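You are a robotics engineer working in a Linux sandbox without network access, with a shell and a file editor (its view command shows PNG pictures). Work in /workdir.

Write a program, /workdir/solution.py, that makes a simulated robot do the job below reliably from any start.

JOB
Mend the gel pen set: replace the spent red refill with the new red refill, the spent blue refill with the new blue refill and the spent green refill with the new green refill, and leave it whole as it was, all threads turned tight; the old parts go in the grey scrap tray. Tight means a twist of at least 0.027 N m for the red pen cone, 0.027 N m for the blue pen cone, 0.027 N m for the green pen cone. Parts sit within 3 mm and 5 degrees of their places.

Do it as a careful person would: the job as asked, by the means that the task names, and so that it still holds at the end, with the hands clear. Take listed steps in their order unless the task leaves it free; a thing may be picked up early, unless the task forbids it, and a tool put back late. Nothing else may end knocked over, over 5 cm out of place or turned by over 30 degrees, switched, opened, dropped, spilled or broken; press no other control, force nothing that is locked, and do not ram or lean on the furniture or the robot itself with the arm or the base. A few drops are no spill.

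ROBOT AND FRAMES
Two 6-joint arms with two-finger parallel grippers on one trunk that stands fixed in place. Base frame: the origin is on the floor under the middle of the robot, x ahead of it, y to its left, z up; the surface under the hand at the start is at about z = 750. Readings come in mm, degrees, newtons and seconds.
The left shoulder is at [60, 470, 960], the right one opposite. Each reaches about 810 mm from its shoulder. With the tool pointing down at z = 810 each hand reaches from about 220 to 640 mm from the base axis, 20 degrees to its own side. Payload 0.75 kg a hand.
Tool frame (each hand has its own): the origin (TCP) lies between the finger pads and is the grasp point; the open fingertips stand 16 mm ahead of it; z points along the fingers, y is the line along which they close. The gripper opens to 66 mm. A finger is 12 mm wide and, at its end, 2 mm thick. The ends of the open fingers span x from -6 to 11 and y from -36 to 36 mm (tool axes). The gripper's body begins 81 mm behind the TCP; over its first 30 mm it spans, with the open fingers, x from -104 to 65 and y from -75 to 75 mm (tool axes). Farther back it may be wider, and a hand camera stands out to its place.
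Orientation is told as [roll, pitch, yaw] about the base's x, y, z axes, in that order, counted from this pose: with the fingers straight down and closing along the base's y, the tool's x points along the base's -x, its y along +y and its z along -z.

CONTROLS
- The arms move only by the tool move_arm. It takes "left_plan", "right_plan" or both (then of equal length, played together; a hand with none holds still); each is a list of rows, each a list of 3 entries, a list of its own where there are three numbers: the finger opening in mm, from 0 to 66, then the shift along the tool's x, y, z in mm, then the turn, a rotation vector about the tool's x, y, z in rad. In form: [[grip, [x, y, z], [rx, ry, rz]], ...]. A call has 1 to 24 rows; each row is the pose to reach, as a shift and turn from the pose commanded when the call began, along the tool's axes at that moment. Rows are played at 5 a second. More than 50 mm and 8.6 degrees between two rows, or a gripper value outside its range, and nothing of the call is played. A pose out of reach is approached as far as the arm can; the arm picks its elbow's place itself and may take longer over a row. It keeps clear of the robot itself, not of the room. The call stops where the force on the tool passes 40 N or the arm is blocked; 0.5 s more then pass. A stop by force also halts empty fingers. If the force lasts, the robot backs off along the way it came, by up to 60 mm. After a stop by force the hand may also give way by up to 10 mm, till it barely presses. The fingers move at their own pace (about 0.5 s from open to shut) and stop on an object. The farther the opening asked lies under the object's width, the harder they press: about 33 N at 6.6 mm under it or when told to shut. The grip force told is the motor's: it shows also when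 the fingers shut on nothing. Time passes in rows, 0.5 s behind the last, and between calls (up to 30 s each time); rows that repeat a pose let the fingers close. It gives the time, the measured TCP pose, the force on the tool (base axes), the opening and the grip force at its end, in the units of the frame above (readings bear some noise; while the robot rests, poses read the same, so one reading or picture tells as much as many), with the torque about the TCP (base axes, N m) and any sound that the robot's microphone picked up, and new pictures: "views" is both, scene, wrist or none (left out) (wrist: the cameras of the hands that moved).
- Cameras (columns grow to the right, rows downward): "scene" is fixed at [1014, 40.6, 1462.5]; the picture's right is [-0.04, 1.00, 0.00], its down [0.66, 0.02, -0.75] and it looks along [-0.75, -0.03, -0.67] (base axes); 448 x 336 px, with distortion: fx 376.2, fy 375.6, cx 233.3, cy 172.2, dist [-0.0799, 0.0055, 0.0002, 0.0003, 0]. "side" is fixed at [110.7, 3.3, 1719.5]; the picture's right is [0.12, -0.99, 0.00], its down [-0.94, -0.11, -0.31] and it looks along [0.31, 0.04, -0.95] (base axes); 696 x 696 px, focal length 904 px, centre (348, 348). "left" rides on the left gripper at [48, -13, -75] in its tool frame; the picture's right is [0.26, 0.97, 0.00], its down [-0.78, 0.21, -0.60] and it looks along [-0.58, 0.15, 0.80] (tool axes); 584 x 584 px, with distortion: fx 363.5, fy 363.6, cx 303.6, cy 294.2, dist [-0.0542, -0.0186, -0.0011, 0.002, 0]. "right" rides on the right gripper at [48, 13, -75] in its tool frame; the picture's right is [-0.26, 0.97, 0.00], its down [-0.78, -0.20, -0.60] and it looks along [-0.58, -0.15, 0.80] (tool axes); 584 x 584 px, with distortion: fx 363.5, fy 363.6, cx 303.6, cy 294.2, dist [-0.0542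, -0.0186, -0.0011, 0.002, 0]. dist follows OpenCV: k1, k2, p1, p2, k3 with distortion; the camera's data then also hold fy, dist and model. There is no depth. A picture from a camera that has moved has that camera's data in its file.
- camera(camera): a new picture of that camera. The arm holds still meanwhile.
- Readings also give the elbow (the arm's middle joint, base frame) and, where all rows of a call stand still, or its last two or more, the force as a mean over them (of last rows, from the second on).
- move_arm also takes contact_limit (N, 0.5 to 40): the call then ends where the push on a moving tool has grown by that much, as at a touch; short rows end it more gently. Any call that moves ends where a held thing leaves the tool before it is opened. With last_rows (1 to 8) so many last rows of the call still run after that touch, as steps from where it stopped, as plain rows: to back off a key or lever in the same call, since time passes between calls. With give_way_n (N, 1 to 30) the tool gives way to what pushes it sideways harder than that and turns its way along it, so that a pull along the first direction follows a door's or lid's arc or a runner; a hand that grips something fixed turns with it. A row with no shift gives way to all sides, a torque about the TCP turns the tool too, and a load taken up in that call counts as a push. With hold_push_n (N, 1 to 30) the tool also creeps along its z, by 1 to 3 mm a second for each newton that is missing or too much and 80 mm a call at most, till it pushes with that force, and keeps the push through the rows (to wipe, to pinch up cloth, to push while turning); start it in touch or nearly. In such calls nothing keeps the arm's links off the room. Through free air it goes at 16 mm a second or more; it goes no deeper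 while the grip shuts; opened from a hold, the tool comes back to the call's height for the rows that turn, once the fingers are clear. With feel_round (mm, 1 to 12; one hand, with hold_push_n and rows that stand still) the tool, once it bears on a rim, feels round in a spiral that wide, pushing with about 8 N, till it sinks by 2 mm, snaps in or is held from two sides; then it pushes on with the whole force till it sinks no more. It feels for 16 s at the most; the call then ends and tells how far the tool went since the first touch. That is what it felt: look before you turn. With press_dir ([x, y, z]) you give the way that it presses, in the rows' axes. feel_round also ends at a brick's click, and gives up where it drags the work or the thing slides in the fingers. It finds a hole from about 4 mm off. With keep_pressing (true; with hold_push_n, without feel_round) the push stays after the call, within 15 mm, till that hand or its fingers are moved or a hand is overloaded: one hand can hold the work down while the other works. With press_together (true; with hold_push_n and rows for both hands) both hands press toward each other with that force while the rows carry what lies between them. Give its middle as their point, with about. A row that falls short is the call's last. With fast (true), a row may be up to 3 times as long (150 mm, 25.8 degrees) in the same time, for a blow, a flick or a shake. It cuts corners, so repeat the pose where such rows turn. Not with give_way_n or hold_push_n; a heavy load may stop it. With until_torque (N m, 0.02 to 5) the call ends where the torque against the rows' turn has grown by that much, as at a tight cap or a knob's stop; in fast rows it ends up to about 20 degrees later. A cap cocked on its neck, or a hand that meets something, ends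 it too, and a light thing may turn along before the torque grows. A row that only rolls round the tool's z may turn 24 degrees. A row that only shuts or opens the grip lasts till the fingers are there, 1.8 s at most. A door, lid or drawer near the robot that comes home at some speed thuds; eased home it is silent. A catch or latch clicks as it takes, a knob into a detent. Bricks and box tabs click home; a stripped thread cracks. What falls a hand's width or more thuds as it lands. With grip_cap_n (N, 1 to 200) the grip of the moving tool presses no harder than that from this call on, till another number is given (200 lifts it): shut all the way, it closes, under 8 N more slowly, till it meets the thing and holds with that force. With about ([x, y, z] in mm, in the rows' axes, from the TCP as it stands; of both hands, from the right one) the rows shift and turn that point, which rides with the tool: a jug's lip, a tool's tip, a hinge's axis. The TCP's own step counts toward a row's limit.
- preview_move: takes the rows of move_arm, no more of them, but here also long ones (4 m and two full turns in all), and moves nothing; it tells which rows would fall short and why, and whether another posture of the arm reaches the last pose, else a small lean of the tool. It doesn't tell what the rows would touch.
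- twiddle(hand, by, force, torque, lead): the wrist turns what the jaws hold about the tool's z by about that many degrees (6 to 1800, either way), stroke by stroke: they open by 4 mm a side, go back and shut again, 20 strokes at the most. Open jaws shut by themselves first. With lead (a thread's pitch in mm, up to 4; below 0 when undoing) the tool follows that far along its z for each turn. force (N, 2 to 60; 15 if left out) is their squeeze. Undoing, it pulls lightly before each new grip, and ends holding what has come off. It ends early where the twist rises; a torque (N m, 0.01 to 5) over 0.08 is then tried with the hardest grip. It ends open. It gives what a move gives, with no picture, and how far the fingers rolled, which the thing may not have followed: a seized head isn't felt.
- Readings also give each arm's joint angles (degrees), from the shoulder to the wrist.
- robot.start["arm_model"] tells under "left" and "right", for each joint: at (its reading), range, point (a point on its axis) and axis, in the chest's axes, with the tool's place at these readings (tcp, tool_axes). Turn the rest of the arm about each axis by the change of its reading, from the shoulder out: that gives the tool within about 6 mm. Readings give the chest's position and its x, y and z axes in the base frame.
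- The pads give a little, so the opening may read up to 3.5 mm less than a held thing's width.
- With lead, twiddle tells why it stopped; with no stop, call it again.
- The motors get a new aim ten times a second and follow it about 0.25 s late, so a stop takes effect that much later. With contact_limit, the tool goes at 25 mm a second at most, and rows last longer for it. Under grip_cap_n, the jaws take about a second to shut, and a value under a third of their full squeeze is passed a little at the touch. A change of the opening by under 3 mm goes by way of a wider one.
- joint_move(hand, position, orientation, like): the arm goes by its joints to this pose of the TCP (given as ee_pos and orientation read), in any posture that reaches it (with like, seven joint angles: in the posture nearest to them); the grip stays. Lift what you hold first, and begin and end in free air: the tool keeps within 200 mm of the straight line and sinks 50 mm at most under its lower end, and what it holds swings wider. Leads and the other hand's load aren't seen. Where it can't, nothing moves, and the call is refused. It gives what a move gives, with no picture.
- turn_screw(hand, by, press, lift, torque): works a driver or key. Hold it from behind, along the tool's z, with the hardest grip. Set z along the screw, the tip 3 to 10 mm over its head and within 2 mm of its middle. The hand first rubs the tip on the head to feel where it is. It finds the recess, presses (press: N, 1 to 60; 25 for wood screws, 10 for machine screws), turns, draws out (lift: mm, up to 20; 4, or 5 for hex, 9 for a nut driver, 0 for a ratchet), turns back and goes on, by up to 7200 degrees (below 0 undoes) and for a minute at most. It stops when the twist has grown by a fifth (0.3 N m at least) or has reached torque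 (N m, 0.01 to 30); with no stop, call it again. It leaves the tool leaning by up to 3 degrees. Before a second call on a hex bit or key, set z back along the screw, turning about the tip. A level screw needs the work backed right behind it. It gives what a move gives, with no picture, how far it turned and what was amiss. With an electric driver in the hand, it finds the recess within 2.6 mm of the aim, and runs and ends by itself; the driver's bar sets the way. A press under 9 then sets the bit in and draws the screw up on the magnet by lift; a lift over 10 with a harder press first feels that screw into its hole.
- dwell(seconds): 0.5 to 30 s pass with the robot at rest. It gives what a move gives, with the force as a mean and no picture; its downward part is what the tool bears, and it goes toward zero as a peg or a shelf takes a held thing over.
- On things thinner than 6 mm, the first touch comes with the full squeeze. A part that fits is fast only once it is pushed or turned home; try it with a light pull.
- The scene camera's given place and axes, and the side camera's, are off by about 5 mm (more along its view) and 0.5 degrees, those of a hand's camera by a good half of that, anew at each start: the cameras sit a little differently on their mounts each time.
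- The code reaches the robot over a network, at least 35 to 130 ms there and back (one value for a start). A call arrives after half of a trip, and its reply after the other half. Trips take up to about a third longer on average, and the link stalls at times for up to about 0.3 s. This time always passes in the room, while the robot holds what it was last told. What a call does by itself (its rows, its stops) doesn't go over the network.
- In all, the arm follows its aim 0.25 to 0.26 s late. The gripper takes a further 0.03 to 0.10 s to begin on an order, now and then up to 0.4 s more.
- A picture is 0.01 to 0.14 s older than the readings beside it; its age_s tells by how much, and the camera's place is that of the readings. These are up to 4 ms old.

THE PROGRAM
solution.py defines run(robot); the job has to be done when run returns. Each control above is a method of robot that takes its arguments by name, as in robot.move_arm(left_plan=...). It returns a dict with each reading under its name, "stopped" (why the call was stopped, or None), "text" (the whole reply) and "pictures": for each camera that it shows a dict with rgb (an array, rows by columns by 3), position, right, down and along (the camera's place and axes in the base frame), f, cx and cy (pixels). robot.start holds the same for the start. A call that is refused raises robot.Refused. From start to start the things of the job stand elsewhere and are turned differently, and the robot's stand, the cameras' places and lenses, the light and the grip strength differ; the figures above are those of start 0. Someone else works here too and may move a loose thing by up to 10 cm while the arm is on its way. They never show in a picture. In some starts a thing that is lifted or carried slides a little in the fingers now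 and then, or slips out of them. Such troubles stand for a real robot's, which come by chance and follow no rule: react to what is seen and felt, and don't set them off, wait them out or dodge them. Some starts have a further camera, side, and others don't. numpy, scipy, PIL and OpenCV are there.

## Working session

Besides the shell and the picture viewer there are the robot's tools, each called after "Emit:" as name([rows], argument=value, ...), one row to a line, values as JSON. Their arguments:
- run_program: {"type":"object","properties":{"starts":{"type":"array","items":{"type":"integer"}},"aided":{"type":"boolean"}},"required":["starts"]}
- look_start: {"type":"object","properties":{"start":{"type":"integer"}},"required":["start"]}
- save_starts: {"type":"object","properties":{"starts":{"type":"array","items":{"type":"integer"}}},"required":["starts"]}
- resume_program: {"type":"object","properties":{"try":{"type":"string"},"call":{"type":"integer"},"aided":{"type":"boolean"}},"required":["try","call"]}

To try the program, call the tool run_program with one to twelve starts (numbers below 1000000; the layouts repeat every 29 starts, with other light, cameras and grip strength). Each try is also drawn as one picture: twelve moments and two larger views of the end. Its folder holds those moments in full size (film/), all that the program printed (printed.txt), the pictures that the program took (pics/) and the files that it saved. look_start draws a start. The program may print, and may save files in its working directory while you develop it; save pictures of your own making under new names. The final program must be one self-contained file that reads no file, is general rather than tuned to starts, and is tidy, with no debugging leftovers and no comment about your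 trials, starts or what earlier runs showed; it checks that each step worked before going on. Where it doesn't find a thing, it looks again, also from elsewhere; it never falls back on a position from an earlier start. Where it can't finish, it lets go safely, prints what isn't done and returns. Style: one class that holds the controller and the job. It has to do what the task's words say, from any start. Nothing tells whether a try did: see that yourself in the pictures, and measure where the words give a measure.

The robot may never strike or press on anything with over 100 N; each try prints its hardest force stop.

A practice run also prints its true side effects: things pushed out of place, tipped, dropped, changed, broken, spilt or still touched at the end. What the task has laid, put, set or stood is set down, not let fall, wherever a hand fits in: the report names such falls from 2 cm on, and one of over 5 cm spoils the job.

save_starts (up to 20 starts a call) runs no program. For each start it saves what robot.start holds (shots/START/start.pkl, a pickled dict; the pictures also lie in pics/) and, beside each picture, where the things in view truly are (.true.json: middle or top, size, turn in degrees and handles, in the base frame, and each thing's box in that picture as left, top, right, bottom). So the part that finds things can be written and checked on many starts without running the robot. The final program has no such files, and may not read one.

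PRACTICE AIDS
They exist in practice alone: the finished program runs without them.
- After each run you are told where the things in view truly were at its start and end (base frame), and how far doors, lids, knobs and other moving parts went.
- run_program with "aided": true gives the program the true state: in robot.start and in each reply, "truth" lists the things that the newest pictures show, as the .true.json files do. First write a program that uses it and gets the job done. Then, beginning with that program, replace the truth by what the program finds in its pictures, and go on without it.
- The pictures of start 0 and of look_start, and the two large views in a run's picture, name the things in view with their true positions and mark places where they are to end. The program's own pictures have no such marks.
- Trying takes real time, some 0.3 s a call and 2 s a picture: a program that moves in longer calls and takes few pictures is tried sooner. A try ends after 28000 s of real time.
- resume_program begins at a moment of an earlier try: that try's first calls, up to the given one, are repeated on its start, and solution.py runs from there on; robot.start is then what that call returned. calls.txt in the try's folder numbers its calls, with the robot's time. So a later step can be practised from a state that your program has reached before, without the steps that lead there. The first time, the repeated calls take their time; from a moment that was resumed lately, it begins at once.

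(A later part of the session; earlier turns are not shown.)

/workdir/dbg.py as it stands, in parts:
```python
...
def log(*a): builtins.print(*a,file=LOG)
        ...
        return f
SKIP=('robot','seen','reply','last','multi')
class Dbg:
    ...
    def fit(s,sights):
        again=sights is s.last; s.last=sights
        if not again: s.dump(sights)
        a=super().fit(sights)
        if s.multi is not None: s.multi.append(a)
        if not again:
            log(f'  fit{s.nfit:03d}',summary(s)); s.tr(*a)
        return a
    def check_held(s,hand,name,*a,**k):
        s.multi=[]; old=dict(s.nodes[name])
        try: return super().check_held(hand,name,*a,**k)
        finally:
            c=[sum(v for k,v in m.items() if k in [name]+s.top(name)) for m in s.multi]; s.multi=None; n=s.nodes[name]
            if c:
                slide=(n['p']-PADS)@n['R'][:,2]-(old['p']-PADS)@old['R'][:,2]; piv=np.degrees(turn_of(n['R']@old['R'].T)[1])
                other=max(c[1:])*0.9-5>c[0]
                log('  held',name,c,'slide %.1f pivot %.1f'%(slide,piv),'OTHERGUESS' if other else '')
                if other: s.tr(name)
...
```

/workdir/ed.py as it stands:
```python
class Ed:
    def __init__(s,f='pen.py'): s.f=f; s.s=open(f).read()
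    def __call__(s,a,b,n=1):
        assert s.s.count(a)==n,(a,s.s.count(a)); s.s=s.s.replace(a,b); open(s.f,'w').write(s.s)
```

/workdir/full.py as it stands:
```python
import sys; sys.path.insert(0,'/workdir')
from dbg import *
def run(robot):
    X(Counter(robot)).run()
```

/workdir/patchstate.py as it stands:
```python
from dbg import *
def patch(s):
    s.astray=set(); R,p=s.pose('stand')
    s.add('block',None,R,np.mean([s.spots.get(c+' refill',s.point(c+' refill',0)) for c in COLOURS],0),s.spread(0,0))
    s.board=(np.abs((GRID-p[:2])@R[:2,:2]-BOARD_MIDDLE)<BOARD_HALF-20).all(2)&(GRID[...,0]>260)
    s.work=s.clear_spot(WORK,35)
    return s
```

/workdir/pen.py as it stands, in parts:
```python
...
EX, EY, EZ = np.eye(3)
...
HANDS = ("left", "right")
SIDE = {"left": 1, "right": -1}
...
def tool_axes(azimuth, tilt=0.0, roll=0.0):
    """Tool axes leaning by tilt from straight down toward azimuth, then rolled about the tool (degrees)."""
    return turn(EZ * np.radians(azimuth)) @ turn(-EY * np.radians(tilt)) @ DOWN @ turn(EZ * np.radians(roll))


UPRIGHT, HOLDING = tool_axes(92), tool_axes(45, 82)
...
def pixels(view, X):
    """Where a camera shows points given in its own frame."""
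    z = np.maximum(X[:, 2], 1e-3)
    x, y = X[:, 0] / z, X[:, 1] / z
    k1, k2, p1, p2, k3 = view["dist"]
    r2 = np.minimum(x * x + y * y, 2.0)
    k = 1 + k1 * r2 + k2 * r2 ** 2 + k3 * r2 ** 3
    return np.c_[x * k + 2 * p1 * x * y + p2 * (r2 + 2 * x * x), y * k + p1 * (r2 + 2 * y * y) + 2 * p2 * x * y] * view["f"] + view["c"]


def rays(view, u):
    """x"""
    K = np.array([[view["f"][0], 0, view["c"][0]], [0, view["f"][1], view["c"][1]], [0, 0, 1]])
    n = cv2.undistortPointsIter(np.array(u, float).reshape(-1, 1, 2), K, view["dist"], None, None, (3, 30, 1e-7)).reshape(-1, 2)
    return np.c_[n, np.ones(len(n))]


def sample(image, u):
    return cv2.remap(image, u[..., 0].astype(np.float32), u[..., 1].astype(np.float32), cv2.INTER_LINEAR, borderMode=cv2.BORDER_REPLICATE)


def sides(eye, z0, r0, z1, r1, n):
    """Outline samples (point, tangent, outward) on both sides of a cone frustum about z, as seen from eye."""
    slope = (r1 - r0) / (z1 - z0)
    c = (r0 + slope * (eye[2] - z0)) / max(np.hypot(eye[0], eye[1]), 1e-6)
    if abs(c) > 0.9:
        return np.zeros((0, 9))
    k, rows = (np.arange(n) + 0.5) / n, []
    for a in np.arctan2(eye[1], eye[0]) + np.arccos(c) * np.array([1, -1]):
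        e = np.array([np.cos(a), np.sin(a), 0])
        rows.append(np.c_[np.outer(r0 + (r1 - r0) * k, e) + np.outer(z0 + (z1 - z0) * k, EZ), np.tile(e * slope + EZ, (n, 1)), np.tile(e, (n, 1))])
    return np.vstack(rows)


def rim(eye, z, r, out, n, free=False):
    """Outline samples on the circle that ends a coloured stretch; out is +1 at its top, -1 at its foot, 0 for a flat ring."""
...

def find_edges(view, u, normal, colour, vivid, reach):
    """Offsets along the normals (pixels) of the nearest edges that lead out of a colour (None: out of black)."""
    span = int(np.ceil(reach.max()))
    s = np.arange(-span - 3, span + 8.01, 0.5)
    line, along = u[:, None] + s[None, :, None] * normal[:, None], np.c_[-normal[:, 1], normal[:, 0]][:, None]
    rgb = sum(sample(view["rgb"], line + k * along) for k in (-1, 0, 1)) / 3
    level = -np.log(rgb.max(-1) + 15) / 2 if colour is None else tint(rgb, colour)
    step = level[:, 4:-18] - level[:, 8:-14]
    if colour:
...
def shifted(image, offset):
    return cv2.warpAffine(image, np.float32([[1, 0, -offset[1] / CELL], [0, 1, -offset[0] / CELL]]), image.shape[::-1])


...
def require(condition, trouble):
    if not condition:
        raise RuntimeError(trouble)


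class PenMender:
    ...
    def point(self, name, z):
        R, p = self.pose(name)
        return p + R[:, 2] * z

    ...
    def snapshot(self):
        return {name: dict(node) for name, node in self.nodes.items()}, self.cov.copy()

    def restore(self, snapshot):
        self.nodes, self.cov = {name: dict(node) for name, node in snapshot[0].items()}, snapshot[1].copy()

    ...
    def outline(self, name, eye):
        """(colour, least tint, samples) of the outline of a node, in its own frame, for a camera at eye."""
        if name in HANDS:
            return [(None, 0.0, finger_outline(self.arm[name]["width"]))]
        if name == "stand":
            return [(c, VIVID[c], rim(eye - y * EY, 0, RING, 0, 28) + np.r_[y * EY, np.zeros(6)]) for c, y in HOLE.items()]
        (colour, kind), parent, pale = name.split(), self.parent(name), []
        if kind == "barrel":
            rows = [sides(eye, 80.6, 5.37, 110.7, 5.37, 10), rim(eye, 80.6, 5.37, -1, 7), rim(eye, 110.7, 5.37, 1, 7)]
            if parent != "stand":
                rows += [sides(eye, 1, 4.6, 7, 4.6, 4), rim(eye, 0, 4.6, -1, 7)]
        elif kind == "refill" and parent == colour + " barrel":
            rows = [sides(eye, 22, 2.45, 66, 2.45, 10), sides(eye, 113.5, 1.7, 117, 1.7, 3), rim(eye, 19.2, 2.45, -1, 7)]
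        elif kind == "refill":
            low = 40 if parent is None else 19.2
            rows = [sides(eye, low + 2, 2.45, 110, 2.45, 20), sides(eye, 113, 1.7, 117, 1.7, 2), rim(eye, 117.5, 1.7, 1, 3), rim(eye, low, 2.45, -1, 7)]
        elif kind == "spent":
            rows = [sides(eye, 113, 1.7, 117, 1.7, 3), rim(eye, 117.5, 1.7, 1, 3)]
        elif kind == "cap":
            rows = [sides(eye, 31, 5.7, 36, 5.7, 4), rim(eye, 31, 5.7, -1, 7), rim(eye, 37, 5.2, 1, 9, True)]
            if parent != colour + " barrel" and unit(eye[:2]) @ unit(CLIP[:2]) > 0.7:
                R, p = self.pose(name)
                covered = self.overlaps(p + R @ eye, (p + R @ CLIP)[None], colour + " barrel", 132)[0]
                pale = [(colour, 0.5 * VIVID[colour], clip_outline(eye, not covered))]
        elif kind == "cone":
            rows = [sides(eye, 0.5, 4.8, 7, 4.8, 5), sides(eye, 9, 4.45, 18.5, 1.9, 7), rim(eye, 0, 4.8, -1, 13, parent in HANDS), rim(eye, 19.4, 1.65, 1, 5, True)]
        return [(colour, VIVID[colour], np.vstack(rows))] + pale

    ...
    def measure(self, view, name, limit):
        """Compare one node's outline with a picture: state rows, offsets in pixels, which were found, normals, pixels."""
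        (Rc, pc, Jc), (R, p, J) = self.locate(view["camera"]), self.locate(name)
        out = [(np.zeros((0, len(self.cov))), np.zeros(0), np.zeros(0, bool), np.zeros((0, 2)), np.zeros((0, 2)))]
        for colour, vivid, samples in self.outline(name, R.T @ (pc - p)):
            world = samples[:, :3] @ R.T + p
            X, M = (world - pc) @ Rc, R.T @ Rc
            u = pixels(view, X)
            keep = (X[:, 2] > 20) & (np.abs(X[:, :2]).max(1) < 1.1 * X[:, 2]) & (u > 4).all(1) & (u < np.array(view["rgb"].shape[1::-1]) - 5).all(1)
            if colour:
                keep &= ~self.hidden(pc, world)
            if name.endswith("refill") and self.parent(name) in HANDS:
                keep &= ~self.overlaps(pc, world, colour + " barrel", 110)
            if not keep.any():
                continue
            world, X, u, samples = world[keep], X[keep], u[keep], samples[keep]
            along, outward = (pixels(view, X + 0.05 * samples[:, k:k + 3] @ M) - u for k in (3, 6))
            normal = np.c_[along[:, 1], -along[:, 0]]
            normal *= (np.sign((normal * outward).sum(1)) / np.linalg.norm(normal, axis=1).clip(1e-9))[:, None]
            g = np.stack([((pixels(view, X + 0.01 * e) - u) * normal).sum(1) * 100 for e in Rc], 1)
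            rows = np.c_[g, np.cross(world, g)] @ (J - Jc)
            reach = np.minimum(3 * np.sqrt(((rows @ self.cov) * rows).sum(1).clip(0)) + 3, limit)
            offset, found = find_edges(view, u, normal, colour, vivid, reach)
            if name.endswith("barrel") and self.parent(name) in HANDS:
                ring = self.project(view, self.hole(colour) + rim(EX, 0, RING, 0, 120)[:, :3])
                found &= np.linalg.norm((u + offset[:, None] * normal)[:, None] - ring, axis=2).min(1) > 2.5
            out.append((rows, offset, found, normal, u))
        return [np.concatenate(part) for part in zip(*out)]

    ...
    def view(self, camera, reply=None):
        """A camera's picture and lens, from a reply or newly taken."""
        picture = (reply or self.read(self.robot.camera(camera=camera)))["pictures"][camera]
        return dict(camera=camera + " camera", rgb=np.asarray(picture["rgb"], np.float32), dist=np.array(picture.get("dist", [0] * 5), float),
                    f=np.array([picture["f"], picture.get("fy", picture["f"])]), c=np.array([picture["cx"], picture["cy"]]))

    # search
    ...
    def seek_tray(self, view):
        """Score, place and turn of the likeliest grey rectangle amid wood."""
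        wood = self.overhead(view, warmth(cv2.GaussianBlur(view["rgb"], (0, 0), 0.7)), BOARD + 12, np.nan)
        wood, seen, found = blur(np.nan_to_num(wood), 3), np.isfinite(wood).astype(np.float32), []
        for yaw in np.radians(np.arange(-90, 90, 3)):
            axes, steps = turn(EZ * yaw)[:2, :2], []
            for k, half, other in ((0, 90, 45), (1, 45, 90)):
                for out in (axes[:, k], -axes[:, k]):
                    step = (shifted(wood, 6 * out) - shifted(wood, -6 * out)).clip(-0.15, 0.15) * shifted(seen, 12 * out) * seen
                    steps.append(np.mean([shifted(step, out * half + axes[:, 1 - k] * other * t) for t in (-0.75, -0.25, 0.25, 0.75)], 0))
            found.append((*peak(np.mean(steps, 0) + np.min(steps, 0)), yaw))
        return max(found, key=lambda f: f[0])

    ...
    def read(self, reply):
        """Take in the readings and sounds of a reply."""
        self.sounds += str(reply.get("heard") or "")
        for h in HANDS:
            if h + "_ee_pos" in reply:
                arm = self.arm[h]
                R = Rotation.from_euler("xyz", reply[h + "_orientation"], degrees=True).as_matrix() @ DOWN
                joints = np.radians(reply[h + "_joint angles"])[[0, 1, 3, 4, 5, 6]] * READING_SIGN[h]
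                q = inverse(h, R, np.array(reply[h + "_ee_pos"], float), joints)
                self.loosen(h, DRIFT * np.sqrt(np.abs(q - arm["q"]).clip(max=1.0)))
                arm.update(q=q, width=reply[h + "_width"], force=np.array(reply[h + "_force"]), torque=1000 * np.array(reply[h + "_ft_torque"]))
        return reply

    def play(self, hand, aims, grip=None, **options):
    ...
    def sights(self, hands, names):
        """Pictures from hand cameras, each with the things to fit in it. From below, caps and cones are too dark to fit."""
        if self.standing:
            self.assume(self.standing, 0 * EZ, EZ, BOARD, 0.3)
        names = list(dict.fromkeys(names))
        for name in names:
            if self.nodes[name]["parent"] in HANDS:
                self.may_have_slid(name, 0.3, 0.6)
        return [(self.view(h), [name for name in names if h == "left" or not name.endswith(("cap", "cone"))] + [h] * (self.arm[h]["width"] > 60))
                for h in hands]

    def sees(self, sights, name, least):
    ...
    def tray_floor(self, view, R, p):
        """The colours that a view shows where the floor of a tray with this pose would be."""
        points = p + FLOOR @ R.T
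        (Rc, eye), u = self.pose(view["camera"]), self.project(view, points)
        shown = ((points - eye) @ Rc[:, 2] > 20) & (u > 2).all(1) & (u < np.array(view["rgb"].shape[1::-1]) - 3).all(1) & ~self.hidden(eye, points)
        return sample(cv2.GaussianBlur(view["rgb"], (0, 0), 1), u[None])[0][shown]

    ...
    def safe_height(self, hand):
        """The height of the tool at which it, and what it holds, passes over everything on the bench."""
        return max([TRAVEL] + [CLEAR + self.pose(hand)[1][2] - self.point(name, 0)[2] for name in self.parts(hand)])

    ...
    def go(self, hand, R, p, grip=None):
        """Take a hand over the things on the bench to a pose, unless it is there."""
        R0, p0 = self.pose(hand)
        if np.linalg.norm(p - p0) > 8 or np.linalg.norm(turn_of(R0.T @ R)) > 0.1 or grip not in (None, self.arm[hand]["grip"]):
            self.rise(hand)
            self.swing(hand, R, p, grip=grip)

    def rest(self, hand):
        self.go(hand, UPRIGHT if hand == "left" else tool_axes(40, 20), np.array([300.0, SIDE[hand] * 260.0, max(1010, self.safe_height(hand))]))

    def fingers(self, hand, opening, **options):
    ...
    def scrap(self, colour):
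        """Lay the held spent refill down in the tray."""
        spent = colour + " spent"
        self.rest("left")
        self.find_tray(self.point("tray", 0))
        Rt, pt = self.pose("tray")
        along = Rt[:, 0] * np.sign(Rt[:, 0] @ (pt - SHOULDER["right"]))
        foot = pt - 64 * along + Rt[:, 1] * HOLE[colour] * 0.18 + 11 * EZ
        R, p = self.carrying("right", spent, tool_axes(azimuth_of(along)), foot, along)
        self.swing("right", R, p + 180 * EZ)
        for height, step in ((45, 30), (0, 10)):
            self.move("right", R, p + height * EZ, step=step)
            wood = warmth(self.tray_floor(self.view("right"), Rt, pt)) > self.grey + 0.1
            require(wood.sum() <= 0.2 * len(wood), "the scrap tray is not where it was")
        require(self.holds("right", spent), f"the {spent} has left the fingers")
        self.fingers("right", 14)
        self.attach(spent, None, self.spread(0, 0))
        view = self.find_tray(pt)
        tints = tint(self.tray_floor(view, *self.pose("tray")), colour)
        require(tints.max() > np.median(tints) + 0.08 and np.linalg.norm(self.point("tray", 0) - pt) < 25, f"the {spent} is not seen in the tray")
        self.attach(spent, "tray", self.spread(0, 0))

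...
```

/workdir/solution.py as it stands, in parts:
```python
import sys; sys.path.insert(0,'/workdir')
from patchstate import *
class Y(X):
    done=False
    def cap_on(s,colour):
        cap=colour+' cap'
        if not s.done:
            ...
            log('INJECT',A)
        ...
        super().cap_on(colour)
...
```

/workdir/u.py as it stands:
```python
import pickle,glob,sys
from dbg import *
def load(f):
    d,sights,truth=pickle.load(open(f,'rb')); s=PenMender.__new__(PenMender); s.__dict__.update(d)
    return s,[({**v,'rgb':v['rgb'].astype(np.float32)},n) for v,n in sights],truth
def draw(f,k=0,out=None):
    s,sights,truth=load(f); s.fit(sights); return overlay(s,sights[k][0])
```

```bash
cd /workdir && cat > /tmp/x/e3.py <<'E'
from ed import Ed
rep=Ed()
s=rep.s
a=s.index('def rays(view, u):'); b=s.index('def sample(image, u):')
rep(s[a:b],'')
rep('''                rows = [sides(eye, 0.5''','''                rows = [sides(eye, 0.5''',0) if 0 else None
rep('''rows = [sides(eye, 0.5, 4.8, 7, 4.8, 5), sides(eye, 9, 4.45, 18.5, 1.9, 7), rim(eye, 0, 4.8, -1, 13, parent in HANDS), rim(eye, 19.4, 1.65, 1, 5, True)]''',
'''rows = [sides(eye, 0.5, 4.8, 7, 4.8, 5), sides(eye, 9, 4.45, 18.5, 1.9, 7),
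                    rim(eye, 0, 4.8, -1, 13, parent in HANDS), rim(eye, 19.4, 1.65, 1, 5, True)]''')
rep('''rows = [sides(eye, low + 2, 2.45, 110, 2.45, 20), sides(eye, 113, 1.7, 117, 1.7, 2), rim(eye, 117.5, 1.7, 1, 3), rim(eye, low, 2.45, -1, 7)]''',
'''rows = [sides(eye, low + 2, 2.45, 110, 2.45, 20), sides(eye, 113, 1.7, 117, 1.7, 2),
                    rim(eye, 117.5, 1.7, 1, 3), rim(eye, low, 2.45, -1, 7)]''')
rep('''def find_edges(view''','''def in_picture(view, u, margin):
    return (u > margin).all(1) & (u < np.array(view["rgb"].shape[1::-1]) - 1 - margin).all(1)


def find_edges(view''')
rep('''(u > 4).all(1) & (u < np.array(view["rgb"].shape[1::-1]) - 5).all(1)''','in_picture(view, u, 4)')
rep('''(u > 2).all(1) & (u < np.array(view["rgb"].shape[1::-1]) - 3).all(1)''','in_picture(view, u, 2)')
rep('''        return [(self.view(h), [name for name in names if h == "left" or not name.endswith(("cap", "cone"))] + [h] * (self.arm[h]["width"] > 60))
                for h in hands]
''','''        shown = {"left": names, "right": [name for name in names if not name.endswith(("cap", "cone"))]}
        return [(self.view(h), shown[h] + [h] * (self.arm[h]["width"] > 60)) for h in hands]
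''')
rep('''        require(tints.max() > np.median(tints) + 0.08 and np.linalg.norm(self.point("tray", 0) - pt) < 25, f"the {spent} is not seen in the tray")
''','''        unmoved = np.linalg.norm(self.point("tray", 0) - pt) < 25
        require(unmoved and tints.max() > np.median(tints) + 0.08, f"the {spent} is not seen in the tray")
''')
rep('''        return dict(camera=camera + " camera", rgb=np.asarray(picture["rgb"], np.float32), dist=np.array(picture.get("dist", [0] * 5), float),
                    f=np.array([picture["f"], picture.get("fy", picture["f"])]), c=np.array([picture["cx"], picture["cy"]]))
''','''        return dict(camera=camera + " camera", rgb=np.asarray(picture["rgb"], np.float32), c=np.array([picture["cx"], picture["cy"]]),
                    f=np.array([picture["f"], picture.get("fy", picture["f"])]), dist=np.array(picture.get("dist", [0] * 5), float))
''')
rep('''                arm.update(q=q, width=reply[h + "_width"], force=np.array(reply[h + "_force"]), torque=1000 * np.array(reply[h + "_ft_torque"]))
''','''                arm.update(q=q, width=reply[h + "_width"], force=np.array(reply[h + "_force"]),
                           torque=1000 * np.array(reply[h + "_ft_torque"]))
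''')
rep('''        self.go(hand, UPRIGHT if hand == "left" else tool_axes(40, 20), np.array([300.0, SIDE[hand] * 260.0, max(1010, self.safe_height(hand))]))
''','''        place = np.array([300.0, SIDE[hand] * 260.0, max(1010, self.safe_height(hand))])
        self.go(hand, UPRIGHT if hand == "left" else tool_axes(40, 20), place)
''')
rep('''    return cv2.remap(image, u[..., 0].astype(np.float32), u[..., 1].astype(np.float32), cv2.INTER_LINEAR, borderMode=cv2.BORDER_REPLICATE)
''','''    u = u.astype(np.float32)
    return cv2.remap(image, u[..., 0].copy(), u[..., 1].copy(), cv2.INTER_LINEAR, borderMode=cv2.BORDER_REPLICATE)
''')
rep('''                    steps.append(np.mean([shifted(step, out * half + axes[:, 1 - k] * other * t) for t in (-0.75, -0.25, 0.25, 0.75)], 0))
''','''                    edge = [out * half + axes[:, 1 - k] * other * t for t in (-0.75, -0.25, 0.25, 0.75)]
                    steps.append(np.mean([shifted(step, at) for at in edge], 0))
''')
rep('''        rows.append(np.c_[np.outer(r0 + (r1 - r0) * k, e) + np.outer(z0 + (z1 - z0) * k, EZ), np.tile(e * slope + EZ, (n, 1)), np.tile(e, (n, 1))])
''','''        points = np.outer(r0 + (r1 - r0) * k, e) + np.outer(z0 + (z1 - z0) * k, EZ)
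        rows.append(np.c_[points, np.tile(e * slope + EZ, (n, 1)), np.tile(e, (n, 1))])
''')
rep('''    return np.c_[x * k + 2 * p1 * x * y + p2 * (r2 + 2 * x * x), y * k + p1 * (r2 + 2 * y * y) + 2 * p2 * x * y] * view["f"] + view["c"]
''','''    bent = np.c_[x * k + 2 * p1 * x * y + p2 * (r2 + 2 * x * x), y * k + p1 * (r2 + 2 * y * y) + 2 * p2 * x * y]
    return bent * view["f"] + view["c"]
''')
# dbg hooks
rep=Ed('dbg.py')
rep('''        a=super().fit(sights)
''','''        s._m=[]; a=super().fit(sights)
        k=sum(len(n) for v,n in sights); s.seen=[(v,n,m,s._x[len(s.cov)+3*i]) for i,(v,n,m) in enumerate(s._m[-k:])]; s._m=[]
''')
rep('''    def check_held(s,''','''    _m=[]
    def measure(s,v,n,limit):
        m=super().measure(v,n,limit); s._m.append((v,n,m)); return m
    def shift_state(s,prior,x):
        s._x=x; super().shift_state(prior,x)
    def read(s,reply):
        s.reply=reply; return super().read(reply)
    def calibrate(s,hand,views):
        s.multi=[]; p=s.nodes[hand+' camera']['p']; super().calibrate(hand,views); log('  calibrate',hand,[m[hand] for m in s.multi],s.nodes[hand+' camera']['p']-p); s.multi=None
    def check_held(s,''')
rep("SKIP=('robot','seen','reply','last','multi')","SKIP=('robot','seen','reply','last','multi','_m','_x')")
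rep=Ed('u.py')
rep("def load(f):","""class Offline(PenMender):
    _m=[]
    def measure(s,v,n,limit):
        m=super().measure(v,n,limit); s._m.append((v,n,m)); return m
    def shift_state(s,prior,x):
        s._x=x; super().shift_state(prior,x)
    def fit(s,sights):
        s._m=[]; a=super().fit(sights)
        k=sum(len(n) for v,n in sights); s.seen=[(v,n,m,s._x[len(s.cov)+3*i]) for i,(v,n,m) in enumerate(s._m[-k:])]; return a
def load(f):""")
rep("PenMender.__new__(PenMender)","Offline.__new__(Offline)")
E
PYTHONPATH=. python /tmp/x/e3.py && cat > caltest2.py <<'E'
import json,re,itertools
from u import *
def pic(d,h):
    j=json.load(open(f'{d}/pics/000_{h}.json')); rgb=np.asarray(Image.open(f'{d}/pics/000_{h}.png').convert('RGB'),np.float32)
    return dict(camera=h+' camera',rgb=rgb,dist=np.array(j['dist'],float),f=np.array([j['f'],j.get('fy',j['f'])]),c=np.array([j['cx'],j['cy']]))
rng=np.random.default_rng(0); bad=[0,0]; N=0; offs=[]; t0=time.time()
for d in sorted(glob.glob('runs/03[3-7]_*')):
    if not glob.glob(d+'/fit100.pkl'): continue
    L=open(d+'/log.txt').read()
    for h,tag in (('left','L:left'),('right','R:righ')):
        s,_,_=load(d+'/fit001.pkl'); k=re.search(r'fit(\d+) '+tag,L)[1]; views=[pic(d,h),load(f'{d}/fit{k}.pkl')[1][0][0]]
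        before=s.snapshot(); cam=h+' camera'; s.calibrate(h,views); true=s.nodes[cam]['p']; offs.append((true-before[0][cam]['p'])@s.nodes[cam]['R'])
        for _ in range(4):
            e=rng.normal(size=3)*[3,3,6]; N+=1
            for i in (0,1):
                s.restore(before); s.nodes[cam]['p']=true+s.nodes[cam]['R']@e
                s.calibrate(h,views) if i else s.fit([(v,[h]) for v in views])
                err=np.linalg.norm(s.nodes[cam]['p']-true)
                if err>2: bad[i]+=1; print(d[-3:],h,i,e,'%.1f'%err)
print(bad,N,np.std(offs,0),np.abs(offs).max(0),time.time()-t0)
E
python caltest2.py
```

```text
152 left 0 [  9.2   -0.23 -12.1 ] 38.2
152 right 0 [-2.89 -9.32 -6.85] 12.9
160 right 0 [-11.32   0.78  -0.15] 6.8
161 left 0 [ 3.69 -3.32  6.18] 8.3
166 left 0 [ 3.18  2.31 12.  ] 8.2
167 right 0 [ -0.76 -11.7    2.78] 20.8
173 right 0 [ 1.43  4.67 10.88] 8.5
175 left 0 [ 2.93 -1.07  4.49] 8.6
179 left 0 [1.4  1.58 8.25] 8.3
180 left 0 [ 1.69 -3.13 14.83] 8.2
183 left 0 [ 2.08  2.58 13.36] 8.8
[11, 0] 288 [1.91 1.69 3.54] [5.41 4.43 9.77] 72.56420755386353
```

```bash
cd /workdir && cp pen.py pen_040.py && cp full.py solution.py
```

```text
(no output)
```

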